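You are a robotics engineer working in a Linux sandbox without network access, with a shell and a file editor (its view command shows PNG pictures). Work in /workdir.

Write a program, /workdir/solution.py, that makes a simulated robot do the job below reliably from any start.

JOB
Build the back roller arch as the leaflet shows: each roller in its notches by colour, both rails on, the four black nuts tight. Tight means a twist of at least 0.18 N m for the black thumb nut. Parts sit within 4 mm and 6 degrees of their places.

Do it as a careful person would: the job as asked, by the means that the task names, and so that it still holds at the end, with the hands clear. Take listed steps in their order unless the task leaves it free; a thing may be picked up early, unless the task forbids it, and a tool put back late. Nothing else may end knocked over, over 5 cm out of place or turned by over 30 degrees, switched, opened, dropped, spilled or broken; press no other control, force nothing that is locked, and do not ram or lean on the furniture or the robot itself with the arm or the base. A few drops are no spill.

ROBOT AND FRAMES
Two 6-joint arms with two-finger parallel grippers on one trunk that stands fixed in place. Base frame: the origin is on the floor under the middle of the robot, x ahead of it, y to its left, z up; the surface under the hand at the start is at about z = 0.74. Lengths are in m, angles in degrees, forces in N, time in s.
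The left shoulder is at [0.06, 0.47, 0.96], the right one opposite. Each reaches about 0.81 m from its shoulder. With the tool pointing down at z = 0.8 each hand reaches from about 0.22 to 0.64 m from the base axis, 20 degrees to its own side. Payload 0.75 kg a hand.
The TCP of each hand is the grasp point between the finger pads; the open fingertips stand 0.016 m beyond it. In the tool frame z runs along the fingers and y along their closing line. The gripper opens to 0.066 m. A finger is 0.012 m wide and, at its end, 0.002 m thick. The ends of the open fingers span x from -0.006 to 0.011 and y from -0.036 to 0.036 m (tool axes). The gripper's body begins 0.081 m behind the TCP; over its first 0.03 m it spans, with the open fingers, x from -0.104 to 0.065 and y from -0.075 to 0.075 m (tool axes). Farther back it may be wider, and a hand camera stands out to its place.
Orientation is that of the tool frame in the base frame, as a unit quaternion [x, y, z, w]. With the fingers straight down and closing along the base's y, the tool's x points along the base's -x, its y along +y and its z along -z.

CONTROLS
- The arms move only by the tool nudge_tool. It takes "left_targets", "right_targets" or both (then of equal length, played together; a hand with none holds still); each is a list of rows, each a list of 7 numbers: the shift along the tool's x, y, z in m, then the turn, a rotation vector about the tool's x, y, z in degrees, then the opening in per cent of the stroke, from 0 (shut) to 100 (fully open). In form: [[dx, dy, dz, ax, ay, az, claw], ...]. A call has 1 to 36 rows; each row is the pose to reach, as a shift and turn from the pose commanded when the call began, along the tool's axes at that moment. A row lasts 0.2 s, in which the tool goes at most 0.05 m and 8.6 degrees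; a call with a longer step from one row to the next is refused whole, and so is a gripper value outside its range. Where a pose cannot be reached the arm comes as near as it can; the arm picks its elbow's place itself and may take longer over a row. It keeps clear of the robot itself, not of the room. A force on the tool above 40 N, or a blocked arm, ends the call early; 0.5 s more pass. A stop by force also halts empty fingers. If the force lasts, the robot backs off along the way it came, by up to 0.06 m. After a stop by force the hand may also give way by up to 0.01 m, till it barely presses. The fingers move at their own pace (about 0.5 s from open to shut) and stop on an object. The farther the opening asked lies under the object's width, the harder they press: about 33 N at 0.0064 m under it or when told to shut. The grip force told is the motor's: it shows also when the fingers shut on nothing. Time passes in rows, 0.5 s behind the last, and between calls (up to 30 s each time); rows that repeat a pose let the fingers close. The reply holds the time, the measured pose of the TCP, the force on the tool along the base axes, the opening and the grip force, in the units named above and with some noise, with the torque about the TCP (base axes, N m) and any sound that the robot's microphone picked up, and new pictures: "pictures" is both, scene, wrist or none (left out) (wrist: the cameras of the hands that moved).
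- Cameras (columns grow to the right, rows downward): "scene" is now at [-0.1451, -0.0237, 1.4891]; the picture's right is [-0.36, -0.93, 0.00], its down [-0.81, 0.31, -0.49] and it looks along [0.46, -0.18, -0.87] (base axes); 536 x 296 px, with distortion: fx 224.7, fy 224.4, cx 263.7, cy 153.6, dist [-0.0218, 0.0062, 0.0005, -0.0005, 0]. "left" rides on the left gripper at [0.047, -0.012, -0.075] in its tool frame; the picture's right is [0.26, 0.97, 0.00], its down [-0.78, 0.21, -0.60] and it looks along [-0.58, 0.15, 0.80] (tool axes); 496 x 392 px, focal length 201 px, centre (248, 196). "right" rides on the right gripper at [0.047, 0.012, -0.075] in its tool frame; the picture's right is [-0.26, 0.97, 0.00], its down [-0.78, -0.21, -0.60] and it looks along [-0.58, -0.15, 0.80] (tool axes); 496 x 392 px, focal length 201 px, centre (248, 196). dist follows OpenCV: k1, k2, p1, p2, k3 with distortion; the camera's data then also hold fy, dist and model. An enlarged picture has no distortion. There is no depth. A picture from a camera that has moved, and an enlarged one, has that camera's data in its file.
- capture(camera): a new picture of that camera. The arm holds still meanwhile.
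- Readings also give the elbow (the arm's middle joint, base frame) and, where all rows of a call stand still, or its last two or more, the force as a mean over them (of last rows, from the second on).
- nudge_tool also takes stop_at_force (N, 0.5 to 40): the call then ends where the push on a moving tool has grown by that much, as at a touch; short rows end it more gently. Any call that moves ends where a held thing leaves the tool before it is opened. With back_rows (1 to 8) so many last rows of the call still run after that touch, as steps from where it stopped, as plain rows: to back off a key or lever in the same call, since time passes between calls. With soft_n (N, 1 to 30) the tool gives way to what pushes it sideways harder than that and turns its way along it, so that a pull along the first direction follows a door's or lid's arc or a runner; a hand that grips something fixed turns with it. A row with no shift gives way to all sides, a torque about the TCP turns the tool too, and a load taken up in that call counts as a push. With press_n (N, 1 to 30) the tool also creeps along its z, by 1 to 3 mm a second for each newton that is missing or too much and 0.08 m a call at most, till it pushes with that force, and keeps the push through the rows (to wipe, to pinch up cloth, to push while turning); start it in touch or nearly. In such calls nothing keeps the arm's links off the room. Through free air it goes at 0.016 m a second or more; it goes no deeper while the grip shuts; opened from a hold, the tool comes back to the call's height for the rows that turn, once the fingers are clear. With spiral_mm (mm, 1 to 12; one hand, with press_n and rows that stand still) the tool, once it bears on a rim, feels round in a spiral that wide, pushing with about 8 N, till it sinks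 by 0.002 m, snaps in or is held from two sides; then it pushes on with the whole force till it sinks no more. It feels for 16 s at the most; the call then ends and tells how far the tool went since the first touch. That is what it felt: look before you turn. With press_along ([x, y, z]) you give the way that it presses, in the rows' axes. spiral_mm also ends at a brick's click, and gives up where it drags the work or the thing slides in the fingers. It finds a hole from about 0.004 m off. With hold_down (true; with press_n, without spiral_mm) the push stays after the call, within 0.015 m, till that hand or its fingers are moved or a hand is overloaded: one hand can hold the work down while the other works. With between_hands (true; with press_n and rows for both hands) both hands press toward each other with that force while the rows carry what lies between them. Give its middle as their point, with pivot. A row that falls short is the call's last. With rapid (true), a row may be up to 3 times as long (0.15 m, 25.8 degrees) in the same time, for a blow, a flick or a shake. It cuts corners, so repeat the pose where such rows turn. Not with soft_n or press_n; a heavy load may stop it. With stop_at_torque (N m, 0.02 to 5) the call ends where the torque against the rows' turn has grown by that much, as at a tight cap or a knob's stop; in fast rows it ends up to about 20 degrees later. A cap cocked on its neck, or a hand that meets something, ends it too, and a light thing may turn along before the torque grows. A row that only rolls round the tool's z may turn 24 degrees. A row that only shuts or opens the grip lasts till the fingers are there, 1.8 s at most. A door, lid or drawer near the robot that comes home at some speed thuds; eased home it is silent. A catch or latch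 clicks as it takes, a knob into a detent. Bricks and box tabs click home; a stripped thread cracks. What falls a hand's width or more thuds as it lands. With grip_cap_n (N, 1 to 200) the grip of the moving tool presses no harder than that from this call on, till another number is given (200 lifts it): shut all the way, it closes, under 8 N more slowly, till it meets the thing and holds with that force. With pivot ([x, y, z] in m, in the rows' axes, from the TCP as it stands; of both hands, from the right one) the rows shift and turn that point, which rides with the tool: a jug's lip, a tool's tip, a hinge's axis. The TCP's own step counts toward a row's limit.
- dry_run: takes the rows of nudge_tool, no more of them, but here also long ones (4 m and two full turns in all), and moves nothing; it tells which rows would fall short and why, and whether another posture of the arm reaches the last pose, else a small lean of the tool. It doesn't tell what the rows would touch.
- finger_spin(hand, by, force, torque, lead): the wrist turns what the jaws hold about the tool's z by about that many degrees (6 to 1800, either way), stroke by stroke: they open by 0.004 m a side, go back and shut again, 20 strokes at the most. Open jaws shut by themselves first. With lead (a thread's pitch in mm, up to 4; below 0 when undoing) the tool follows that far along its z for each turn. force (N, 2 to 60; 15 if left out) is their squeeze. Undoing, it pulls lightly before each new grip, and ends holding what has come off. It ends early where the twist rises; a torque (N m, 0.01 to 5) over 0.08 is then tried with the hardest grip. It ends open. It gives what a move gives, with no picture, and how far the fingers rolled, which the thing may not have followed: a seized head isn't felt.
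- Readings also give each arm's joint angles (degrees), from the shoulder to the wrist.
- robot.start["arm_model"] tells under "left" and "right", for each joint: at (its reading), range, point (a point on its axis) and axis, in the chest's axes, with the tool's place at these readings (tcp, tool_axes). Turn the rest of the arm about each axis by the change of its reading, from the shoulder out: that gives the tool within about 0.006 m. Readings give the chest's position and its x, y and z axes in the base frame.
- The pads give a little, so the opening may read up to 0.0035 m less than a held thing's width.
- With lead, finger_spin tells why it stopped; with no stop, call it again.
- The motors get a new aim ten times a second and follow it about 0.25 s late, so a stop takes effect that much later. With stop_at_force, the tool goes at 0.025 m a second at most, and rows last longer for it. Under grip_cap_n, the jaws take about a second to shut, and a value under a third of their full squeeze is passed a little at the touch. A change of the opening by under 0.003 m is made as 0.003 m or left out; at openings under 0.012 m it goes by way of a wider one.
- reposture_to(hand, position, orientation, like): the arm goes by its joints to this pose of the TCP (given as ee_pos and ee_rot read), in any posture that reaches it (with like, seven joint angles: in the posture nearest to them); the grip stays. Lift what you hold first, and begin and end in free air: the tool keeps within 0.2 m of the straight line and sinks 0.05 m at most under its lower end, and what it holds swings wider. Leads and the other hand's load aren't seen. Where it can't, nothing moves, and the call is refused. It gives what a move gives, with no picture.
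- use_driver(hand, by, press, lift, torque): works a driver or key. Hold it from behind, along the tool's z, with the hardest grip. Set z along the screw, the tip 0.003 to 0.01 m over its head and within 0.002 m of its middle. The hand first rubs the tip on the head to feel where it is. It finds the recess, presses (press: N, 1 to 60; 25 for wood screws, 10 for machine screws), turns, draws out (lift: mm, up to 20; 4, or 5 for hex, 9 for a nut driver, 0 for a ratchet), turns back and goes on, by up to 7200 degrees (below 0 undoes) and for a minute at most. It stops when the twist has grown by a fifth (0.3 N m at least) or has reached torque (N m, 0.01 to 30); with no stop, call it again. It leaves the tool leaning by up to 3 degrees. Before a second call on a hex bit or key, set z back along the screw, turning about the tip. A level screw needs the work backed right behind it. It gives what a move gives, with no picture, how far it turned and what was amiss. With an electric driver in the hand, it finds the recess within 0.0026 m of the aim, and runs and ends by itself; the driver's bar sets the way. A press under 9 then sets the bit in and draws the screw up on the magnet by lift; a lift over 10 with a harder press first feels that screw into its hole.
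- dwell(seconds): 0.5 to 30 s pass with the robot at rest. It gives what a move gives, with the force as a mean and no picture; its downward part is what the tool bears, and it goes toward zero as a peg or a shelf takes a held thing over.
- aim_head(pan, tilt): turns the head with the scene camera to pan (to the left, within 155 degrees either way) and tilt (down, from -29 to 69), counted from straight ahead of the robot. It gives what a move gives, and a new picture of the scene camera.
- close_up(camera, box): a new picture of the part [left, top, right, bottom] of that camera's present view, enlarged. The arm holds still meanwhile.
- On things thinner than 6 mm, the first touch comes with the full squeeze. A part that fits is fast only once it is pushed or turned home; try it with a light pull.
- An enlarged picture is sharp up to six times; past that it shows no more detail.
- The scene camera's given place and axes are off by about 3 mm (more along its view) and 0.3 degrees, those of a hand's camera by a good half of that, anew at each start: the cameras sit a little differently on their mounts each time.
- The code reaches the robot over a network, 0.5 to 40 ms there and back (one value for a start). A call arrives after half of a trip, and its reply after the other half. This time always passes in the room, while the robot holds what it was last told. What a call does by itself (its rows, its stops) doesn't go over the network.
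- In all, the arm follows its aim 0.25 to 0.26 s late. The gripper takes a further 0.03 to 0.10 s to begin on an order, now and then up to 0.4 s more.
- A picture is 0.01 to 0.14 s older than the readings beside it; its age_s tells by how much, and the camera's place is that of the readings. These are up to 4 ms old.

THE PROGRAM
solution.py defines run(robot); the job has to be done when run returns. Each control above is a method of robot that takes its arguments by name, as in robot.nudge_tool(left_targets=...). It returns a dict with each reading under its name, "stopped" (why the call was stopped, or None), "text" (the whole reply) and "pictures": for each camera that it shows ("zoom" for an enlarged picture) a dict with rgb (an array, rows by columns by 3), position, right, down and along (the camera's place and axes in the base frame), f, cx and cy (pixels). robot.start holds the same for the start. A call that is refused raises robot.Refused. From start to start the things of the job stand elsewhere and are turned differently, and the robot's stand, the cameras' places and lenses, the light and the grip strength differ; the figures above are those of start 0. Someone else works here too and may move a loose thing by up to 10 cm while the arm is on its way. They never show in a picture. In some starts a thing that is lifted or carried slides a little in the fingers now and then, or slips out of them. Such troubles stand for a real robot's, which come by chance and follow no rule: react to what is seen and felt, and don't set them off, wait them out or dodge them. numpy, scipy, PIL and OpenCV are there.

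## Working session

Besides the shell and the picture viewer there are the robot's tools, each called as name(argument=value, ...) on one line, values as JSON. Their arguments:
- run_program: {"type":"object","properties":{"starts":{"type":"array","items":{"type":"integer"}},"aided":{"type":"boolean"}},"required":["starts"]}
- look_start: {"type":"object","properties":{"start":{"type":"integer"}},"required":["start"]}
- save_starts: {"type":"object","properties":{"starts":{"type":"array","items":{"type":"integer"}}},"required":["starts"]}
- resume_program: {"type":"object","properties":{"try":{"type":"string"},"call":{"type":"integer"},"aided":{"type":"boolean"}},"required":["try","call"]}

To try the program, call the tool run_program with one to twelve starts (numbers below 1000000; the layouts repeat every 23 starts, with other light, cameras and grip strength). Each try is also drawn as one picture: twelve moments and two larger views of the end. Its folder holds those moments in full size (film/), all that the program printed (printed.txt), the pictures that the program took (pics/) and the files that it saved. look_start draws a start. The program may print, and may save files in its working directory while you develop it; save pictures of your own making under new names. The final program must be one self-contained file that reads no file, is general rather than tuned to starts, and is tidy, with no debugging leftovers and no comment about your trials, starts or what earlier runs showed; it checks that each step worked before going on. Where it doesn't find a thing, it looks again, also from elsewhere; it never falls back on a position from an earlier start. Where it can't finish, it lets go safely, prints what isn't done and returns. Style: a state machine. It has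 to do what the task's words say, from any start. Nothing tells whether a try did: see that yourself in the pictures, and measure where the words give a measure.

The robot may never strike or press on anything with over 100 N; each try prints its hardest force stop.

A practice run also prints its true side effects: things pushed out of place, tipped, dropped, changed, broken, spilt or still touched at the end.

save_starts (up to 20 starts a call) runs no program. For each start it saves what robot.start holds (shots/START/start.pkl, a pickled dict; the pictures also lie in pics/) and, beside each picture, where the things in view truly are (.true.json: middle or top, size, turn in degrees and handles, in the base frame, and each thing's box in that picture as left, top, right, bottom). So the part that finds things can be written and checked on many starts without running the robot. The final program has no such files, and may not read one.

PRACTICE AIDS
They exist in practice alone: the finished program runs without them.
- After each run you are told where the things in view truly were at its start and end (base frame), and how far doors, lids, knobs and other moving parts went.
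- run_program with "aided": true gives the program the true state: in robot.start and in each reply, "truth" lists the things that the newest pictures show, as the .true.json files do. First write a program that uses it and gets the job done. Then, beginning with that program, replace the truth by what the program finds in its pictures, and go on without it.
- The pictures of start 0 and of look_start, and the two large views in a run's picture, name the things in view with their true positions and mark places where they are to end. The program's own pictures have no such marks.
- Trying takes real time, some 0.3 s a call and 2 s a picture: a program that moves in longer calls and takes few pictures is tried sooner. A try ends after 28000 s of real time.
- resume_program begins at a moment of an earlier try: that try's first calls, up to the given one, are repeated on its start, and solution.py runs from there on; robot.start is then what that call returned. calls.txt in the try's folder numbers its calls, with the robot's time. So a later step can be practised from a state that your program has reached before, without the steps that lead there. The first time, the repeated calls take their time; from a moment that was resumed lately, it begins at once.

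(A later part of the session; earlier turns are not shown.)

```bash
cd /workdir/dev; cat p1_kin.py p2_shapes.py p3_belief.py
```

```text
"""Builds the back roller arch: six rollers by colour, two keeper rails, four thumb nuts.

Poses are 4x4 matrices in the base frame; lengths are in m and angles in rad.
"""
import functools
import itertools
from collections import Counter, namedtuple

import cv2
import numpy as np
from scipy.optimize import linear_sum_assignment
from scipy.spatial import ConvexHull
from scipy.spatial.transform import Rotation

DEG = np.pi / 180
MM = 1e-3
SIDES = {"left": 1.0, "right": -1.0}
TABLE_Z = 0.74
RANDOM = np.random.default_rng(0)


class Trouble(Exception):
    """A step did not work out."""


class Stopped(Trouble):
    """A move ended early."""


def cheapest(options, what):
    """The option whose first item, its cost, is the least."""
    best = min(options, key=lambda option: option[0], default=[np.inf])
    if not np.isfinite(best[0]):
        raise Trouble(f"no way to reach the {what}")
    return best


# ---------------------------------------------------------------- poses

def rot(vector):
    return cv2.Rodrigues(np.asarray(vector, float))[0]


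def rotvec(matrix):
    return Rotation.from_matrix(matrix).as_rotvec()


def pose(position=(0, 0, 0), turn=(0, 0, 0)):
    """A pose from a position and a rotation vector or matrix."""
    out = np.eye(4)
    out[:3, 3] = position
    out[:3, :3] = turn if np.ndim(turn) == 2 else rot(turn)
    return out


def flat(x, y, yaw, z=TABLE_Z):
    return pose((x, y, z), (0, 0, yaw))


def inv(t):
    return pose(-t[:3, :3].T @ t[:3, 3], t[:3, :3].T)


def apply(t, points):
    return np.asarray(points) @ t[:3, :3].T + t[:3, 3]


def shifted(t, shift):
    """The pose moved along the base axes."""
    return pose(shift) @ t


def raised(t, height):
    return shifted(t, (0, 0, height))


def backed(tool, way):
    return tool @ pose((0, 0, -way))


def turned(t, point, angle):
    """The pose turned about the upright through a point."""
    return pose(point, (0, 0, angle)) @ pose(np.negative(point)) @ t


def twist(t):
    """Shift and rotation vector of a pose, as six numbers."""
    return np.r_[t[:3, 3], rotvec(t[:3, :3])]


def untwist(six):
    return pose(six[:3], six[3:])


def adjoint(t):
    """Takes a small twist in the pose's own axes to the same twist in the base frame."""
    r = t[:3, :3]
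    return np.block([[r, np.cross(t[:3, 3], r.T).T], [np.zeros((3, 3)), r]])


def blend(a, b, share):
    return a @ untwist(twist(inv(a) @ b) * share)


def yaw_of(t):
    return np.arctan2(t[1, 0], t[0, 0])


def wrap(angle, period=2 * np.pi):
    return (angle + period / 2) % period - period / 2


def unit(v):
    v = np.asarray(v, float)
    return v / (np.linalg.norm(v, axis=-1, keepdims=True) + 1e-12)


def tilt_of(t):
    return np.arccos(np.clip(t[2, 2], -1, 1))


def apart(a, b):
    return np.linalg.norm(a[:3, 3] - b[:3, 3])


# ---------------------------------------------------------------- kinematics

ELBOW = np.array([0.05955, 0.0, 0.3])
UPPER_ARM, FOREARM, HAND = np.linalg.norm(ELBOW), 0.3, 0.1998
ELBOW_SET = np.arctan2(ELBOW[0], ELBOW[2])
JOINT_LOW = np.array([-170, -100, 24, -110, 12, -170]) * DEG
JOINT_HIGH = np.array([170, 68.5, 165, 110, 118, 170]) * DEG
DOWN = np.diag([-1.0, 1.0, -1.0])


def shoulder(side):
    return np.array([0.06, 0.47 * SIDES[side], 0.96])


def chain(side, q):
    """The tool's pose and the six joints' axes and places at joint angles q."""
    s = -SIDES[side]
    swung = rot((0, 0, s * q[0]))
    upper = swung @ rot((0, q[1], 0))
    fore = upper @ rot((0, q[2], 0))
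    rolled = fore @ rot((0, 0, s * q[3]))
    hand = rolled @ rot((0, q[4], 0)) @ rot((0, 0, s * q[5]))
    elbow = shoulder(side) + upper @ ELBOW
    wrist = elbow + FOREARM * fore[:, 2]
    axes = np.array([s * swung[:, 2], swung[:, 1], swung[:, 1], s * fore[:, 2], rolled[:, 1], s * hand[:, 2]])
    places = np.array([shoulder(side), shoulder(side), elbow, wrist, wrist, wrist])
    return pose(wrist + HAND * hand[:, 2], hand), axes, places


def forward(side, q):
    return chain(side, q)[0]


def inverse(side, tool):
    """Joint angles (elbow up) for a tool pose, or None if the arm is too short."""
    s = -SIDES[side]
    x, y, z = tool[:3, 3] - HAND * tool[:3, 2] - shoulder(side)
    cosine = (x * x + y * y + z * z - UPPER_ARM ** 2 - FOREARM ** 2) / (2 * UPPER_ARM * FOREARM)
    if abs(cosine) >= 1:
        return None
    bend, turn = np.arccos(cosine), np.arctan2(y, x)
    lean = np.arctan2(np.hypot(x, y), z) - np.arctan2(FOREARM * np.sin(bend), UPPER_ARM + FOREARM * cosine)
    m = (rot((0, 0, turn)) @ rot((0, lean + bend, 0))).T @ tool[:3, :3]
    return np.array([s * turn, lean - ELBOW_SET, bend + ELBOW_SET, s * np.arctan2(m[1, 2], m[0, 2]),
                     np.arccos(np.clip(m[2, 2], -1, 1)), s * np.arctan2(m[2, 1], -m[2, 0])])


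def levers(side, q):
    """For each joint, the levers of weights at the elbow, the wrist and the TCP."""
    tool, axes, places = chain(side, q)
    arms = np.array([places[2], places[3], tool[:3, 3]])[None] - places[:, None]
    out = (np.cross(arms, (0, 0, -1.0)) * axes[:, None]).sum(-1)
    out[3:, 0] = 0
    return out


def read_joints(side, reply):
    """The joint angles, made finer than their readings with the places of the elbow and the TCP."""
    q = np.delete(reply[side + "_joint angles"], 2) * DEG
    tool, axes, places = chain(side, q)
    told = Rotation.from_quat(reply[side + "_ee_rot"]).as_matrix()
    at_elbow = np.cross(axes, places[2] - places).T * [1, 1, 0, 0, 0, 0]
    slopes = np.vstack([np.cross(axes, tool[:3, 3] - places).T * 6, at_elbow * 6, axes.T * 0.7, np.eye(6)])
    misses = np.r_[(reply[side + "_ee_pos"] - tool[:3, 3]) * 6, (reply[side + "_elbow"] - places[2]) * 6,
                   rotvec(told @ tool[:3, :3].T) * 0.7, np.zeros(6)]
    return q + np.linalg.lstsq(slopes, misses, rcond=None)[0]
# ---------------------------------------------------------------- shapes of the parts (drawn in mm)

def line(a, b, count):
    """Points along an edge, each followed by its tangent."""
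    a, b = np.array(a, float), np.array(b, float)
    share = ((np.arange(count) + 0.5) / count * 0.8 + 0.1)[:, None]
    return np.hstack([a + share * (b - a), np.tile(unit(b - a), (count, 1))])


def ring(centre, axis, radius, count):
    first = unit(np.cross(axis, (0.6, 0.64, 0.48)))
    second = np.cross(unit(axis), first)
    angle = np.arange(count)[:, None] * 2 * np.pi / count
    return np.hstack([centre + radius * (np.cos(angle) * first + np.sin(angle) * second),
                      np.cos(angle) * second - np.sin(angle) * first])


def flanks(a, b, radius, eye, count):
    """The outline of a rod as seen from the eye."""
    a, b = np.array(a, float), np.array(b, float)
    along = unit(b - a)
    out = eye - a - along * ((eye - a) @ along)
    near = min(radius / (np.linalg.norm(out) + 1e-9), 0.99)
    sides = [radius * (near * unit(out) + k * np.sqrt(1 - near ** 2) * np.cross(along, unit(out))) for k in (1, -1)]
    return np.vstack([line(a + side, b + side, count) for side in sides])


def horizon(centre, radius, eye, count):
    """The outline of a ball as seen from the eye."""
    out = eye - centre
    near = min(radius / np.linalg.norm(out), 0.99)
    return ring(centre + radius * near * unit(out), out, radius * np.sqrt(1 - near ** 2), count)


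def fourfold(edges):
    return np.vstack([np.vstack(edges) * [u, v, 1, u, v, 1] for u in (1, -1) for v in (1, -1)])


def solid(points):
    """The convex body round these points, in m."""
    return ConvexHull(np.array(points, float) * MM)


def box(xs, ys, zs):
    return solid(list(itertools.product(xs, ys, zs)))


def rod(a, b, radius):
    return solid(np.vstack([ring(end, np.subtract(b, a), radius, 10)[:, :3] for end in (a, b)]))


def arc(u):
    """How far the arch stands above its flat ends."""
    rise, half = 41.5, 148.4
    radius = (half ** 2 + rise ** 2) / (2 * rise)
    return np.maximum(0, rise - radius + np.sqrt(radius ** 2 - np.square(u)))


def arc_edge(start, end, v, base, count):
    edge = line((start, v, 0), (end, v, 0), count)
    edge[:, 2] = base + arc(edge[:, 0])
    edge[:, 5] = arc(edge[:, 0] + 0.5) - arc(edge[:, 0] - 0.5)
    return edge


class Shape:
    """Edges to fit, convex solids that hide things, and spots that show the part's colour."""
    REST_Z, WEIGHT, AXIS = TABLE_Z, 0.0, 0
    TUMBLES = [(0, 0, 0, 0)]  # ways to lie after a fall: roll, pitch and their deviations, in degrees

    def __init__(self, solids, spots=()):
        faces = [np.unique(np.round(body.equations, 6), axis=0) for body in solids]
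        self.faces, self.firsts = np.vstack(faces), np.cumsum([0] + [len(some) for some in faces[:-1]])
        self.hulls = [body.points[body.vertices] for body in solids]
        self.corners, self.spots = np.vstack(self.hulls), np.array(spots) * MM

    def skin(self):
        """Points of the coloured solids, each with a direction in which it stands out farthest."""
        hulls = [hull for hull in self.hulls if np.ptp(hull, axis=0).min() > 8 * MM]
        ways = unit(RANDOM.normal(size=(len(hulls), 200, 3)))
        points = np.vstack([hull[(some @ hull.T).argmax(1)] for hull, some in zip(hulls, ways)])
        ways = ways.reshape(-1, 3)
        free = np.flatnonzero(self.depths(points + 5 * MM * ways) < -3 * MM)
        some = RANDOM.permutation(free)[:160]
        return points[some], ways[some]

    def hides(self, eye, points, grown):
        """Which of the points (own axes) lie behind or within the solids, grown by so much."""
        at_eye = self.faces @ np.r_[eye, 1] - grown
        change = (points - eye) @ self.faces[:, :3].T
        crossing = -at_eye / np.where(np.abs(change) < 1e-12, 1e-12, change)
        enters = np.maximum.reduceat(np.where(change < -1e-12, crossing, 0), self.firsts, axis=1)
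        leaves = np.minimum.reduceat(np.where(change < -1e-12, 1, crossing), self.firsts, axis=1)
        return (np.maximum(enters, 0) < np.minimum(leaves, 1)).any(1)

    def depths(self, points):
        """How deep the points (own axes) lie within the solids; below zero outside, down to -0.02."""
        near = ((points > self.corners.min(0) - 0.02) & (points < self.corners.max(0) + 0.02)).all(1)
        out = np.full(len(points), -0.02)
        heights = points[near] @ self.faces[:, :3].T + self.faces[:, 3]
        out[near] = np.maximum(-np.maximum.reduceat(heights, self.firsts, axis=1).min(1), -0.02)
        return out

    def differs(self, a, b):
        """Whether two poses are told apart, given that the part looks the same after a half turn about its z."""
        alike = np.abs(np.diag(inv(a) @ b))[self.AXIS] > 0.9 and a[:3, 2] @ b[:3, 2] > 0.7
        return apart(a, b) > 0.015 or not alike


class Frame(Shape):
    """x runs along the arch, y across it; the origin is on the table."""
    LENGTH, OUTER, INNER, FOOT, FLAT, BAR, BAR_TOP = 180.0, 64.0, 48.2, 2.8, 20.2, 150.0, 17.0
    NOTCHES, NOTCH_HALF = ((24.0, 49.7), (72.0, 41.1), (120.0, 23.7)), 4.8
    STUD, STUD_RADIUS, STUD_TOP = (165.1, 56.0), 2.9, 41.1

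    def __init__(self):
        half, sides = self.NOTCH_HALF, (self.INNER, self.OUTER)
        cuts = [u + k * half for u, _ in self.NOTCHES for k in (-1, 1)]
        teeth = list(zip([0] + cuts[1::2], cuts[::2] + [148.4])) + [(148.4, self.LENGTH)]
        edges = [arc_edge(a, b, v, self.FLAT, int((b - a) / 6) + 1) for v in sides for a, b in teeth]
        for (u, floor), k in itertools.product(self.NOTCHES, (-half, half)):
            lip = self.FLAT + arc(u + k)
            edges += [line((u + k, v, floor), (u + k, v, lip - 1), 2) for v in sides]
            edges += [line((u + k, self.INNER, lip), (u + k, self.OUTER, lip), 3)]
        edges += [line((u - half, v, floor), (u + half, v, floor), 2) for u, floor in self.NOTCHES for v in sides]
        end = self.LENGTH
        edges += [line((0, self.OUTER, self.FOOT), (end, self.OUTER, self.FOOT), 16),
                  line((0, self.INNER, self.FOOT), (self.BAR, self.INNER, self.FOOT), 12),
                  line((end, self.INNER, self.FLAT), (end, self.OUTER, self.FLAT), 4),
                  line((end, self.OUTER, self.FOOT), (end, self.OUTER, self.FLAT), 4)]
        edges += [line((u, 0, z), (u, self.INNER, z), 7) for u in (self.BAR, end) for z in (self.FOOT, self.BAR_TOP)]
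        edges += [ring((*self.STUD, self.STUD_TOP), (0, 0, 1), self.STUD_RADIUS, 10)]
        self.fixed = fourfold(edges)
        self.studs = [(u * self.STUD[0], v * self.STUD[1]) for u in (1, -1) for v in (1, -1)]
        solids = [rod((*stud, self.FLAT), (*stud, self.STUD_TOP - 0.5), 2.3) for stud in self.studs]
        for k in (1, -1):
            solids += [box((k * self.BAR, k * end), (-self.INNER, self.INNER), (self.FOOT, self.BAR_TOP))]
            for wall in np.outer((1, -1), sides):
                solids += [solid([(k * u, v, z) for u in (a - 1e-3, (a + b) / 2, b) for v in wall
                                  for z in (self.FOOT, self.FLAT + arc(u))]) for a, b in teeth]
                solids += [box((k * (u - half), k * (u + half)), wall, (self.FOOT, floor))
                           for u, floor in self.NOTCHES]
        stations = (-170, -140, -96, -48, 0, 48, 96, 140, 170)
        spots = [(u, v, z) for u in stations for v in (-56, 56) for z in (9, 15 + arc(u))]
        spots += [(u, v, 10) for u in (-165, 165) for v in (-30, 0, 30)]
        super().__init__(solids, spots)

    def edges(self, eye):
        return np.vstack([self.fixed] + [flanks((*stud, self.FLAT), (*stud, self.STUD_TOP - 1), self.STUD_RADIUS, eye, 6)
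                                         for stud in self.studs])


class Roller(Shape):
    """y runs along the axle; the origin is in the waist."""
    BALL, BALL_AT, WAIST, AXLE, END = 21.8, 26.0, 10.0, 3.9, 62.0
    REST_Z, WEIGHT, AXIS = TABLE_Z + 0.026, 0.4, 1
    TUMBLES = [(0, 0, 5, 0), (0, 0, 35, 0)]

    def __init__(self):
        slices = np.linspace(-1.25, 1.25, 6)
        ball = np.vstack([ring((0, self.BALL * np.sin(a), 0), (0, 1, 0), self.BALL * np.cos(a), 12)[:, :3]
                          for a in slices])
        solids = [solid(ball + (0, k * self.BALL_AT, 0)) for k in (1, -1)]
        solids += [rod((0, -10, 0), (0, 10, 0), self.WAIST), rod((0, -61, 0), (0, 61, 0), 3.3)]
        spots = [(x, y, 0) for x in (-12, 0, 12) for y in (-36, -26, -16, 16, 26, 36)] + [(0, 0, 3)] * 4
        super().__init__(solids, spots)

    def edges(self, eye):
        edges = [flanks((0, -6, 0), (0, 6, 0), self.WAIST, eye, 4)]
        for k in (1, -1):
            edges += [horizon(np.array([0, k * self.BALL_AT, 0]), self.BALL, eye, 40),
                      flanks((0, k * 47, 0), (0, k * (self.END - 1), 0), self.AXLE, eye, 6),
                      ring((0, k * self.END, 0), (0, 1, 0), 0.85 * self.AXLE, 8)]
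        return np.vstack(edges)


class Rail(Shape):
    """x runs along the rail; the origin is in the plane of the flat ends' undersides."""
    LENGTH, HALF, THICK, HOLE, HOLE_RADIUS = 180.0, 8.0, 8.6, 165.1, 3.7
    WEIGHT = 0.3
    TUMBLES = [(0, 0, 0, 0), (90, 0, 0, 0), (0, 0, 8, 6), (90, 0, 45, 6)]

    def __init__(self):
        end, half = self.LENGTH, self.HALF
        edges = [arc_edge(-18, end + 18, half, z, 36) for z in (0, self.THICK)]
        edges += [line((end, 0, z), (end, half, z), 3) for z in (0, self.THICK)]
        edges += [line((end, half, 0), (end, half, self.THICK), 3)]
        holes = [ring((k * self.HOLE, 0, z), (0, 0, 1), self.HOLE_RADIUS, 16) for k in (1, -1) for z in (0, self.THICK)]
        self.fixed = np.vstack([fourfold(edges)] + holes)
        joints = np.r_[-end, np.linspace(-148.4, 148.4, 13), end]
        solids = [solid([(u, v, arc(u) + z) for u in ends for v in (-half, half) for z in (0.3, self.THICK)])
                  for ends in zip(joints, joints[1:])]
        super().__init__(solids, [(u, v, 5 + arc(u)) for u in np.linspace(-172, 172, 19) for v in (-3, 3)])

    def edges(self, eye):
        return self.fixed


class Nut(Shape):
    """A knob on a boss; the origin is in the middle of the underside."""
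    RADIUS, TOP, KNOB, BOSS, BORE = 12.5, 14.0, 4.5, 6.5, 3.2
    AXIS, TUMBLES = 2, [(0, 0, 0, 0), (180, 0, 0, 0), (90, 0, 5, 0), (90, 0, 60, 0)]

    def __init__(self):
        solids = [rod((0, 0, self.KNOB), (0, 0, self.TOP), self.RADIUS), rod((0, 0, 0), (0, 0, self.KNOB), self.BOSS)]
        super().__init__(solids, np.vstack([ring((0, 0, 9), (0, 0, 1), radius, 8)[:, :3] for radius in (4, 10)]))

    def edges(self, eye):
        rings = [(self.TOP, self.RADIUS, 36), (self.KNOB, self.RADIUS, 36), (self.TOP, self.BORE, 20)]
        if eye[2] < 0:
            rings += [(0, self.BOSS, 20), (0, self.BORE, 20)]
        return np.vstack([ring((0, 0, z), (0, 0, 1), radius, count) for z, radius, count in rings]
                         + [flanks((0, 0, self.KNOB), (0, 0, self.TOP), self.RADIUS, eye, 5)])


class Hand(Shape):
    """The fingers at some opening, in the tool's axes; with the gripper's body and wrist for other cameras."""

    def __init__(self, gap, whole=False):
        tip = np.array([(x, y + gap / MM / 2, 17) for x in (-2, 5, 12) for y in (0, 3)])
        root = np.array([(x, y + gap / MM / 2, -62) for x in (-11, 10, 30) for y in (0, 36)])
        sides = np.array([(1, 1, 1), (1, -1, 1)])
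        self.probes = np.vstack([np.vstack(np.linspace(tip, root, 20)) * side for side in sides]) * MM
        solids = [solid(np.vstack([tip, root]) * side) for side in sides]
        if whole:
            solids += [box((-105, 75), (-78, 78), (-150, -60)), box((-60, 60), (-60, 60), (-260, -150))]
        super().__init__(solids)


def grid(*axes):
    return np.array(list(itertools.product(*axes)))


FRAME, ROLLER, RAIL, NUT = Frame(), Roller(), Rail(), Nut()
fingers = functools.lru_cache(Hand)
GRIPPER_BODY = np.vstack([grid(np.linspace(-104, 65, 12), np.linspace(-75, 75, 11), [-81]),
                          grid((-104, 77), (-75, -25, 25, 75), (-111, -150)),
                          grid([63], (-33, 0, 33), [-62]), grid([77], (-33, 0, 33), [-81])]) * MM
# ---------------------------------------------------------------- what is known of the poses

def spread(shift, turn, about=np.eye(4)):
    """The covariance of a pose, from deviations in mm and degrees (one value or three) in the axes of about."""
    root = adjoint(about) * np.r_[np.broadcast_to(shift, 3) * MM, np.broadcast_to(turn, 3) * DEG]
    return root @ root.T


class Belief:
    """One Kalman filter over the errors of the arms and cameras and the poses of the parts."""

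    def __init__(self):
        self.cov = np.zeros((0, 0))
        self.members = []

    def add(self, member, doubt):
        first = len(self.cov)
        self.cov = np.pad(self.cov, (0, len(doubt)))
        self.cov[first:, first:] = doubt
        self.members.append(member)
        return slice(first, len(self.cov))

    def snapshot(self):
        return self.cov.copy(), [member.mean.copy() for member in self.members]

    def restore(self, snapshot):
        self.cov = snapshot[0].copy()
        for member, mean in zip(self.members, snapshot[1]):
            member.mean = mean.copy()

    def fade(self, slot, kept, doubt):
        """Keeps a share of what is known of a slot and adds fresh doubt."""
        self.cov[slot] *= kept
        self.cov[:, slot] *= kept
        self.cov[slot, slot] += doubt

    def relative(self, a, b):
        """The pose of b as seen from a, and how it hangs on the state."""
        (pose_a, slopes_a), (pose_b, slopes_b) = a.state(), b.state()
        return inv(pose_a) @ pose_b, adjoint(inv(pose_b)) @ (slopes_b - slopes_a)

    def expect(self, a, b):
        mean, slopes = self.relative(a, b)
        return mean, slopes @ self.cov @ slopes.T

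    def learn(self, a, b, mean, cov):
        """Takes in a better estimate of the pose of b as seen from a."""
        _, slopes = self.relative(a, b)
        before = slopes @ self.cov @ slopes.T
        gain = np.linalg.solve(before, slopes @ self.cov).T
        self.cov -= gain @ (before - cov) @ gain.T
        self.cov = (self.cov + self.cov.T) / 2
        for _ in range(3):
            step = gain @ twist(inv(self.relative(a, b)[0]) @ mean)
            for member in self.members:
                member.correct(step[member.slot])


class Body:
    """A pose in doubt that rides on a parent (None for the room)."""

    def __init__(self, belief, doubt, mean=np.eye(4), parent=None):
        self.belief, self.mean, self.parent = belief, mean, parent
        self.slot = belief.add(self, doubt)

    @property
    def pose(self):
        return self.parent.pose @ self.mean if self.parent else self.mean

    def state(self):
        base, slopes = self.parent.state() if self.parent else (np.eye(4), np.zeros((6, len(self.belief.cov))))
        slopes[:, self.slot] = adjoint(base @ self.mean)
        return base @ self.mean, slopes

    def correct(self, step):
        self.mean = self.mean @ untwist(step)

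    def put(self, place, doubt, parent=None):
        """Forgets what was known and takes this pose in the base frame instead."""
        self.parent, self.mean = parent, inv(parent.pose) @ place if parent else place
        self.belief.fade(self.slot, 0, doubt)

    def loosen(self, doubt):
        self.belief.fade(self.slot, 1, doubt)


def camera_pose(picture):
    axes = Rotation.from_matrix(np.c_[picture["right"], picture["down"], picture["along"]])
    return pose(picture["position"], axes.as_matrix())
```

```bash
cd /workdir/dev; cat p4_vision.py p5_arm.py
```

```text
# ---------------------------------------------------------------- pictures

def ramp(x, low, high):
    return np.clip((x - low) / (high - low), 0, 1)


# How well a pixel fits each colour, from its lightness, warmth and greenness (logarithms, against the table's).
COLOURS = {
    "wood": lambda light, warm, green: ramp(warm, 0.2, 0.4) * ramp(green, -0.025, 0.01),
    "beige": lambda light, warm, green: ramp(warm, 0.15, 0.3) * ramp(green, -0.025, 0.01) * ramp(light, -0.7, 0.1),
    "brown": lambda light, warm, green: ramp(warm, 0.12, 0.3) * ramp(green, 0.005, -0.025),
    "teal": lambda light, warm, green: ramp(warm, -0.3, -0.55),
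    "black": lambda light, warm, green: ramp(light, -0.15, -0.8) * ramp(np.abs(warm + 0.1), 0.35, 0.18),
}


class View:
    """A picture without distortion and the camera that took it."""

    def __init__(self, picture, camera, hand=None):
        self.camera, self.hand, self.maps = camera, hand, {}
        self.f, self.centre = picture["f"], np.array([picture["cx"], picture["cy"]])
        rgb = picture["rgb"].astype(np.float32)
        self.size = np.array(rgb.shape[1::-1])
        logs = np.log(cv2.GaussianBlur(rgb, (0, 0), 0.8) + 4)
        self.tones = logs @ np.float32([[1 / 3, 1, -0.5], [1 / 3, 0, 1], [1 / 3, -1, -0.5]])
        table = self.table_tone()
        self.tones -= table
        levels = 140 * np.log(cv2.GaussianBlur(rgb, (0, 0), 0.7) / float(np.exp(table[0])) + 0.4)
        grey = levels @ np.float32([0.3, 0.55, 0.15])
        self.layers = np.dstack([grey, 1.4 * (levels[..., 0] - grey), 1.4 * (levels[..., 2] - grey)])

    def project(self, points):
        return points[..., :2] / np.maximum(points[..., 2:], 1e-3) * self.f + self.centre

    def rays(self, pixels):
        return np.c_[(pixels - self.centre) / self.f, np.ones(len(pixels))]

    def on_level(self, pixels, z):
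        """Where these pixels' rays meet a level plane."""
        place = self.camera.pose
        rays = self.rays(pixels) @ place[:3, :3].T
        return place[:3, 3] + rays * ((z - place[2, 3]) / np.minimum(rays[:, 2], -1e-6))[:, None]

    def shows(self, points):
        """Which points (camera axes) fall within the picture and clear of the camera's own fingers."""
        pixels = self.project(points)
        shown = (points[:, 2] > 0.02) & (pixels > 3).all(1) & (pixels < self.size - 3).all(1)
        if self.hand:
            mount = self.camera.mean
            shown &= ~self.hand.hides(mount[:3, 3], apply(mount, points), 0.5 * MM)
        return shown

    def sample(self, image, pixels):
        at = np.clip(pixels, 0, self.size - 1).astype(int)
        return image[..., at[..., 1], at[..., 0]]

    def table_tone(self):
        pixels = RANDOM.random((2500, 2)) * self.size
        hits = self.on_level(pixels, TABLE_Z)
        likely = (np.abs(hits[:, 0] - 0.55) < 0.22) & (np.abs(hits[:, 1]) < 0.5) & self.shows(self.rays(pixels))
        tones = self.sample(self.tones.transpose(2, 0, 1), pixels[likely] if likely.sum() > 50 else pixels).T
        tint = np.abs(tones[:, 1] - 0.12)
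        grey = tones[tint <= max(0.12, np.percentile(tint, 30))]
        return np.median(grey[grey[:, 0] >= np.percentile(grey[:, 0], 30)], axis=0)

    def colour(self, name):
        return COLOURS[name](*self.tones.transpose(2, 0, 1))

    def covered(self, things):
        """The pixels that the fingers or these shapes at their places take up."""
        columns, rows = (np.arange(1.5, size + 1.5, 3) for size in self.size)
        rays, place = self.rays(grid(rows, columns)[:, ::-1]), self.camera.pose
        taken = ~self.shows(rays)
        for shape, at in things:
            taken |= shape.hides(apply(inv(at), place[:3, 3]), apply(inv(at) @ place, 2 * rays), 1.5 * MM)
        return np.kron(taken.reshape(len(rows), -1), np.ones((3, 3), bool))[:self.size[1], :self.size[0]]

    def edge_maps(self, colour):
        """For eight directions across an edge, how clear an edge lies near each pixel next to that colour."""
        near = cv2.dilate(self.colour(colour), np.ones((5, 5)))
        across, down = (cv2.Sobel(self.layers, -1, *order) / 8 for order in ((1, 0), (0, 1)))
        xx, xy, yy = (across ** 2).sum(-1), (across * down).sum(-1), (down ** 2).sum(-1)
        power = [np.sqrt(np.abs(xx * np.cos(a) ** 2 + xy * np.sin(2 * a) + yy * np.sin(a) ** 2))
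                 for a in np.arange(8) * np.pi / 8]
        return np.array([cv2.GaussianBlur(np.tanh(np.maximum(power[k] - 1.5 * power[k - 4], 0) / 6) * near, (0, 0), 1.8)
                         for k in range(8)])

    def nearest_edges(self, pixels, normals, sigma):
        """How far along each normal the likeliest edge lies, and how clear it is."""
        reach = int(2.5 * sigma.max()) + 2
        steps = np.arange(-reach, reach + 0.1, 0.5)
        at = pixels[:, None] + normals[:, None] * steps[:, None] - 0.5
        aside = (normals[:, ::-1] * (-1, 1))[:, None]
        profile = sum(cv2.remap(self.layers, np.float32(at + k * aside), None, cv2.INTER_LINEAR,
                                borderMode=cv2.BORDER_REPLICATE) for k in (-1, 0, 1)) / 3
        slope = np.linalg.norm(profile[:, 2:] - profile[:, :-2], axis=-1)
        before, here, after = slope[:, :-2], slope[:, 1:-1], slope[:, 2:]
        score = (here >= before) * (here > after) * np.tanh(here / 10) * np.exp(-0.5 * (steps[2:-2] / sigma[:, None]) ** 2)
        best = np.arange(len(score)), score.argmax(1)
        a, b, c = before[best], here[best], after[best]
        offsets = steps[2:-2][best[1]] + np.clip(0.25 * (a - c) / np.minimum(a - 2 * b + c, -1e-6), -0.5, 0.5)
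        return offsets, ramp(b, 2, 9) * (score[best] > 0.02)


class Fit:
    """Fits a shape's edges to a picture, from a guess of its pose (camera axes) with a covariance."""

    def __init__(self, view, shape, colour, guess, cov, covers):
        self.view, self.guess, self.prior = view, guess, np.linalg.inv(cov)
        self.shape, self.covers = shape, covers
        self.pose, self.cov, self.quality, self.count = guess, cov, 0.0, 0
        self.choose_edges(guess)
        pixels, normals, slopes, _, shown = self.project(guess)
        if shown.sum() < 12:
            return
        doubt = np.percentile(np.sqrt(np.einsum("nij,jk,nik->n", slopes[shown], cov, slopes[shown])), 80)
        starts = [guess]
        if doubt > 3:
            starts += self.likely_starts(colour, pixels[shown], normals[shown], slopes[shown] @ np.linalg.cholesky(cov))
        best = max((self.refine(start, min(doubt, 3.5), 5) for start in starts), key=lambda result: result[0])[1]
        self.choose_edges(best)
        _, self.pose, self.cov, self.quality, self.count = self.refine(best, 1.2, 3)
        self.tint = self.coloured(colour)

    def uncovered(self, eye, points):
        seen = np.ones(len(points), bool)
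        for shape, from_own in self.covers:
            seen[seen] = ~shape.hides(apply(from_own, eye), apply(from_own, points[seen]), 0.6 * MM)
        return seen

    def coloured(self, colour):
        """How well the part's colour shows where it should."""
        spots = apply(self.pose, self.shape.spots[self.uncovered(inv(self.pose)[:3, 3], self.shape.spots)])
        pixels = self.view.project(spots[self.view.shows(spots)])
        fits = COLOURS[colour](*self.view.sample(self.view.tones.transpose(2, 0, 1), pixels))
        return fits.mean() if len(fits) > 3 else 1.0

    def choose_edges(self, place):
        eye = inv(place)[:3, 3]
        edges = self.shape.edges(eye / MM)
        points = edges[:, :3] * MM
        seen = np.abs(self.view.project(apply(place, points)) - self.view.size / 2) < self.view.size / 2 + 25
        edges, points = edges[seen.all(1)], points[seen.all(1)]
        seen = ~self.shape.hides(eye, points, -0.45 * MM)
        seen[seen] = self.uncovered(eye, points[seen])
        self.points, self.tangents = points[seen], edges[seen, 3:]

    def project(self, place):
        """The edge points' pixels, normals, motions with the pose, and pixels to a m, and which are shown."""
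        points = apply(place, self.points)
        scale = self.view.f / np.maximum(points[:, 2], 0.01)
        by_shift = (place[:2, :3] - points[:, :2, None] / np.maximum(points[:, 2:, None], 0.01) * place[2, :3])
        by_shift *= scale[:, None, None]
        slopes = np.concatenate([by_shift, np.cross(self.points[:, None], by_shift)], axis=2)
        normals = unit(np.einsum("nij,nj->ni", by_shift, self.tangents))[:, ::-1] * (-1, 1)
        return self.view.project(points), normals, slopes, scale, self.view.shows(points)

    def likely_starts(self, colour, pixels, normals, slopes):
        """Tries many poses within the doubt against the picture's edges."""
        if colour not in self.view.maps:
            self.view.maps[colour] = self.view.edge_maps(colour)
        maps = self.view.maps[colour]
        some = RANDOM.permutation(len(pixels))[:130]
        pixels, slopes = pixels[some], slopes[some].reshape(-1, 6)
        ways = np.round(np.arctan2(normals[some, 1], normals[some, 0]) / np.pi * 8).astype(int) % 8

        def score(trials):
            at = np.clip(pixels + (trials @ slopes.T).reshape(len(trials), -1, 2), 0, self.view.size - 1).astype(int)
            return maps[ways, at[..., 1], at[..., 0]].mean(1) * np.exp(-0.012 * (trials ** 2).sum(1))

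        trials = RANDOM.normal(size=(4000, 6)) * 1.3
        trials = trials[np.argsort(-score(trials))[:60]]
        fine = np.linalg.cholesky(np.linalg.inv(slopes.T @ slopes / len(pixels) / 2.5 ** 2 + 4 * np.eye(6)))
        trials, scores = climb(trials, score, fine, 10)
        kept = distinct(trials, scores, lambda a, b: np.sqrt(np.mean((slopes @ (a - b)) ** 2)) > 2.5, 3)
        return [self.guess @ untwist(np.linalg.cholesky(np.linalg.inv(self.prior)) @ trial) for trial in kept]

    def refine(self, place, doubt, rounds):
        for done in range(rounds):
            pixels, normals, slopes, scale, shown = self.project(place)
            if shown.sum() < 12:
                return 0.0, place, self.cov, 0.0, 0
            pixels, normals, slopes, scale = pixels[shown], normals[shown], slopes[shown], scale[shown]
            noise = np.hypot(0.45, 0.2 * MM * scale)
            sigma = np.hypot(1.6 * noise, doubt * 0.6 ** done)
            offsets, clear = self.view.nearest_edges(pixels, normals, sigma)
            slopes = np.einsum("ni,nij->nj", normals, slopes)
            strayed, step = twist(inv(self.guess) @ place), np.zeros(6)
            for inner in range(4):
                misses = offsets - slopes @ step
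                weights = clear / (1 + (misses / sigma * (1 + 0.4 * inner)) ** 2) / noise ** 2 * min(1, 60 / len(clear))
                information = slopes.T @ (slopes * weights[:, None]) + self.prior
                step = np.linalg.solve(information, slopes.T @ (weights * offsets) - self.prior @ strayed)
            place = place @ untwist(step)
        quality = np.mean(clear * np.exp(-0.5 * ((offsets - slopes @ step) / (1.6 * noise)) ** 2))
        merit = quality * np.exp(-0.008 * (strayed + step) @ self.prior @ (strayed + step))
        return merit, place, np.linalg.inv(information), quality, len(clear)


def climb(trials, score, steps, rounds):
    """Improves each trial by random steps that shrink."""
    scores = score(trials)
    for done in range(rounds):
        moved = trials + RANDOM.normal(size=(6,) + trials.shape) @ steps.T * 0.87 ** done
        pool = np.concatenate([trials[None], moved])
        marks = np.vstack([scores, score(moved.reshape(-1, trials.shape[1])).reshape(6, -1)])
        best = marks.argmax(0), np.arange(len(trials))
        trials, scores = pool[best], marks[best]
    return trials, scores


def distinct(trials, scores, differ, count):
    kept = []
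    for trial in trials[np.argsort(-scores)]:
        if len(kept) < count and all(differ(trial, other) for other in kept):
            kept.append(trial)
    return kept


def hunt(view, shape, fits, count, tumbled):
    """Poses at which the pixels' fits are high within the shape's outline and low round it, the likeliest first.

    A trial is x, y, a lift off the table, and yaw, roll and pitch.
    """
    pixels = np.argwhere(fits > 0.6)[:, ::-1] + 0.5
    hits = view.on_level(pixels, shape.REST_Z + 0.01)
    pixels = pixels[(np.abs(hits[:, 0] - 0.55) < 0.3) & (np.abs(hits[:, 1]) < 0.6)]
    if len(pixels) < 10:
        return []
    to_camera, eye, smooth = inv(view.camera.pose), view.camera.pose[:3, 3], cv2.GaussianBlur(fits, (0, 0), 1)
    outmost = shape.corners[ConvexHull(shape.corners).vertices]
    skin, ways = shape.skin

    def placed(trials):
        turns = Rotation.from_euler("ZXY", trials[:, 3:]).as_matrix()
        heights = shape.REST_Z + np.abs(trials[:, 2]) + outmost[:, 2].min() - (turns[:, 2] @ outmost.T).min(1)
        return np.c_[trials[:, :2], heights], turns

    def shown(points, origins, turns):
        at = view.project(points @ (to_camera[:3, :3] @ turns).transpose(0, 2, 1) + apply(to_camera, origins)[:, None])
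        return np.where(((at > 0) & (at < view.size)).all(-1), view.sample(smooth, at), 0.4)

    def score(trials):
        at = placed(trials)
        outline = np.abs(np.einsum("ni,nij->nj", unit(eye - at[0]), at[1]) @ ways.T) < 0.4
        contrast = 0.5 * shown(skin - 3 * MM * ways, *at) - 0.7 * shown(skin + 4 * MM * ways, *at)
        return 0.5 * shown(shape.spots, *at).mean(1) + (contrast * outline).sum(1) / outline.sum(1) - np.abs(trials[:, 2])

    trials = np.zeros((24000 if tumbled else 8000, 6))
    trials[:, 3] = RANDOM.random(len(trials)) * 2 * np.pi
    if tumbled:
        tumbles = RANDOM.choice(shape.TUMBLES, len(trials)) * DEG
        trials[:, 4:] = RANDOM.normal(tumbles[:, :2], tumbles[:, 2:])
        trials[:, 2] = np.maximum(0, RANDOM.uniform(-0.1, 0.065, len(trials)))
    origins, turns = placed(trials)
    spots = origins + np.einsum("nij,nj->ni", turns, RANDOM.choice(shape.spots, len(trials)))
    trials[:, :2] = (view.on_level(RANDOM.choice(pixels, len(trials)), spots[:, 2]) - spots)[:, :2]
    trials = trials[np.argsort(-shown(shape.spots, *placed(trials)).mean(1))[:len(trials) // 4]]
    size = np.abs(shape.spots).max(0)
    turn = 0.004 / np.maximum(size, 0.02)
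    steps = np.r_[0.004, 0.004, 0.004 * tumbled, turn.min(), turn[1] * tumbled, turn[0] * tumbled * (shape is not ROLLER)]
    trials = trials[np.argsort(-score(trials))]
    cells = np.round(trials[:, :2] / 0.03) @ (1, 1000)
    crowded = np.tril(cells[:1500, None] == cells[:1500]).sum(1) > (60 if tumbled else 15)
    trials, scores = climb(trials[:1500][~crowded][:300], score, np.diag(steps), 12)
    places = np.array([pose(*at) for at in zip(*placed(trials))])
    return distinct(places[scores > 0.35], scores[scores > 0.35], shape.differs, count)

# ---------------------------------------------------------------- arms

OPEN = 0.066
PINCH = pose((0.003, 0, 0.011), (0, 0.8 * DEG, 0))  # amid the pads near their tips, in line with the wrist
CLEAR_Z = TABLE_Z + 0.135
PLAY = 0.05
STIFFNESS = np.array([1.0, 1.0, 1.0, 0.4, 0.4, 0.3]) / DEG
IN_PLANE = np.array([False, True, True, False, True, False])  # the joints that move the tool in the arm's own plane


def friction(side, q):
    """How far each aim must lead its joint to bear the weight, and how much more to move it either way."""
    lever = levers(side, q)
    load = np.array([0, lever[1] @ (0.55, 1.8, 0.35), lever[2] @ (0, 0.7, 0.7), 2.5 * lever[3, 2], lever[4, 2], 0])
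    return -load * DEG, np.array([0.14, 0.19 + 0.54 * abs(load[1]), 0.38, 0.12, 0.15, 0.11]) * DEG


def eased(steps):
    """Shares of a way, with shorter steps at both ends."""
    count = int(np.ceil(steps)) + (2 if steps > 2 else 0) or 1
    sizes = np.minimum(np.minimum(np.arange(1, count + 1), np.arange(count, 0, -1)), 3)
    return np.cumsum(sizes) / sizes.sum()


def tool_pose(position, heading, pitch=0.0, roll=0.0):
    """Pinches a point from above with the camera toward the heading; pitch and roll swing the tips ahead and left."""
    return pose(position, rot((0, 0, heading)) @ rot((roll, 0, 0)) @ rot((0, -pitch, 0)) @ DOWN) @ inv(PINCH)


class Arm:
    """One arm. Its pose is the true one, as far as the cameras have shown how it differs from the readings."""

    def __init__(self, bench, side):
        self.bench, self.belief, self.side = bench, bench.belief, side
        start, belief = bench.robot.start, bench.belief
        self.base = Body(belief, spread(1.5, 0.1), pose(shoulder(side)))
        self.mean = np.zeros(15)  # six joint offsets, six shares of play, three flexes under weight
        self.slot = belief.add(self, np.diag(np.r_[0.8, 0.8, 1, 3, 2, 3, [PLAY] * 6, [0.7] * 3] * DEG) ** 2)
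        self.q = read_joints(side, start)
        self.read(start)
        mount = inv(forward(side, self.q)) @ camera_pose(start["pictures"][side])
        self.camera = Body(belief, spread(2, 0.25), mount, self)
        self.aim, self.aim_known = forward(side, self.q), False
        self.claw = OPEN

    # where it is

    def read(self, reply):
        q = read_joints(self.side, reply)
        kept = np.exp(-np.abs(q - self.q).sum() / (25 * DEG))
        self.mean[6:12] *= kept
        play = slice(self.slot.start + 6, self.slot.start + 12)
        self.belief.fade(play, kept, np.eye(6) * (PLAY * DEG) ** 2 * (1 - kept ** 2))
        self.q, self.gap, self.torque = q, reply[self.side + "_finger_gap"], np.array(reply[self.side + "_torque"])

    def error_slopes(self, q):
        return np.hstack([np.eye(6), np.eye(6), np.diag(levers(self.side, q)[:, 2])[:, [1, 2, 4]]])

    def misplacement(self):
        return self.base.pose @ pose(-shoulder(self.side))

    def pose_at(self, q):
        return self.misplacement() @ forward(self.side, q + self.error_slopes(q) @ self.mean)

    @property
    def pose(self):
        return self.pose_at(self.q)

    def state(self):
        by_error = self.error_slopes(self.q)
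        _, axes, places = chain(self.side, self.q + by_error @ self.mean)
        slopes = self.base.state()[1]
        slopes[:, self.slot] = np.vstack([np.cross(places, axes).T, axes.T]) @ by_error
        return self.pose, slopes

    def correct(self, step):
        self.mean += step

    def joints_for(self, tool):
        """The readings at which the tool truly has this pose, or None if it can't be reached."""
        true = inverse(self.side, inv(self.misplacement()) @ tool)
        if true is None:
            return None
        q = true - self.error_slopes(true) @ self.mean
        q = true - self.error_slopes(q) @ self.mean
        return q if (q > JOINT_LOW).all() and (q < JOINT_HIGH).all() else None

    def strain(self, *tools):
        """How near the worst of these poses is to the end of the arm's reach: 0 if well within, inf if beyond."""
        joints = [self.joints_for(tool) for tool in tools]
        if any(q is None for q in joints):
            return np.inf
        room = np.minimum(joints - JOINT_LOW, JOINT_HIGH - joints).min(0) / DEG
        return np.square(np.maximum(0, 1 - room / (5, 5, 24, 12, 12, 12))).sum()

    def bearing(self, point):
        """The heading from the shoulder to a point."""
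        x, y, _ = point - shoulder(self.side)
        return np.arctan2(y, x)

    def reach(self, tool):
        q = self.joints_for(tool)
        if q is None:
            raise Trouble("a pose is out of reach")
        return q

    # how it is driven

    def aim_for(self, q, way=0, press=0.0):
        """The aim that brings the joints to q, moving them the given ways, and presses down with the given force."""
        sag, band = friction(self.side, q)
        load = sum(part.shape.WEIGHT for part in self.bench.parts if part.parent is self)
        lead = levers(self.side, q)[:, 2] * (press - load) / STIFFNESS
        return forward(self.side, q + sag + band * way + lead)

    def fix_aim(self):
        """Commands the present pose outright, since rows count from a command that isn't told."""
        aim = self.aim_for(self.q)
        try:
            self.bench.call("reposture_to", hand=self.side, position=aim[:3, 3].tolist(),
                            orientation=Rotation.from_matrix(aim[:3, :3]).as_quat().tolist(),
                            like=np.insert(self.q / DEG, 2, 0).tolist())
            self.aim, self.aim_known = aim, True
        except self.bench.robot.Refused as refusal:
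            say('REFUSED', refusal)

    def send(self, aims, **options):
        """Plays these aims, putting in more rows where a step is too long."""
        if not self.aim_known:
            self.fix_aim()
        filled = [self.aim]
        for aim in aims:
            last = filled[-1]
            step = twist(inv(last) @ aim)
            count = int(max(np.linalg.norm(step[:3]) / 0.045, np.linalg.norm(step[3:]) / (8.3 * DEG))) + 1
            filled += [blend(last, aim, (k + 1) / count) for k in range(count)]
        for first in range(1, len(filled), 36):
            back, self.aim = inv(self.aim), filled[first:first + 36][-1]
            rows = [[*np.round(twist(back @ aim) / [1, 1, 1, DEG, DEG, DEG], 7).tolist(), 100 * self.claw / OPEN]
                    for aim in filled[first:first + 36]]
            reply = self.bench.call("nudge_tool", pictures="none", **{self.side + "_targets": rows}, **options)
            self.aim_known &= "out of reach" not in reply["text"]
            if reply["stopped"]:
                self.aim, self.aim_known = forward(self.side, self.q), False
                raise Stopped(reply["stopped"])

    def follow(self, path, press=0.0, **options):
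        """Takes the joints along a path, lets them come to rest and eases off."""
        ways = np.clip(np.diff([self.q] + list(path), axis=0) * len(path) / (0.04 * DEG), -1, 1)
        aims = [self.aim_for(q, way) for q, way in zip(path, ways)]
        self.send(aims + [self.aim_for(path[-1], way, press) for way in (ways[-1], ways[-1], 0)], **options)

    def straight(self, start, end, step):
        """Joint readings along a straight way of the tool."""
        way = twist(inv(start) @ end)
        length = max(np.linalg.norm(way[:3]), 0.25 * np.linalg.norm(way[3:]))
        return [self.reach(blend(start, end, share)) for share in eased(length / step)]

    def swing(self, start, end, step=0.035):
        """A straight way in the joints, in which the tool goes about one step a row."""
        turn = np.abs(end - start)
        length = max(apart(forward(self.side, end), forward(self.side, start)), 0.55 * turn[:3].max(), 0.2 * turn.sum())
        return [start + (end - start) * share for share in eased(length / step)]

    def go(self, target, step=0.01, **how):
        self.follow(self.straight(self.pose, target, step), **how)

    def go_by(self, stops, step):
        legs = [leg for leg in zip([self.pose] + stops, stops) if np.abs(leg[0] - leg[1]).max() > 0.002]
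        self.follow([q for leg in legs for q in self.straight(*leg, step)] or [self.q])

    def above(self, tool, z=CLEAR_Z):
        """The pose over this one at that height or more, drawn in if the arm is too short."""
        high = raised(tool, max(0, z - tool[2, 3]))
        inward = unit((shoulder(self.side) - high[:3, 3]) * (1, 1, 0))
        for drawn_in in np.arange(0, 0.08, 0.005):
            if self.strain(shifted(high, drawn_in * inward)) < 0.6:
                return shifted(high, drawn_in * inward)
        return high

    def travel(self, target, step=0.035):
        """Goes up, across and down to the target."""
        out, over = self.above(self.pose), self.above(target)
        path = self.straight(self.pose, out, 0.02) if apart(self.pose, out) > 0.002 else [self.q]
        path += self.swing(path[-1], self.reach(over), step)
        self.follow(path + (self.straight(over, target, 0.02) if apart(over, target) > 0.002 else []))

    def settle(self, target, within, tries=4):
        """Corrects till the tool is within so many m of the target sideways (three times that in height)."""
        goal = self.reach(target)
        tool, axes, places = chain(self.side, goal)
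        slopes = np.cross(axes, (tool @ PINCH)[:3, 3] - places) * (1, 1, 0.33)
        for _ in range(tries):
            miss = goal - self.q
            if np.linalg.norm(miss @ slopes) < within:
                break
            off = [np.linalg.norm(miss * group @ slopes) > 0.5 * within for group in (IN_PLANE, ~IN_PLANE)]
            ways = np.sign(miss) * np.where(IN_PLANE, *off)
            self.send([self.aim_for(np.where(ways, goal, self.q), k * ways) for k in (-1, -1, 1, 1, 1, 0)])
        else:
            self.aim_known = np.linalg.norm((goal - self.q) @ slopes) < 3 * MM

    def set_claw(self, opening, rows=2, **options):
        self.claw = float(np.clip(opening, 0, OPEN))
        if not self.aim_known:
            self.fix_aim()
        self.send([self.aim] * rows, **options)
```

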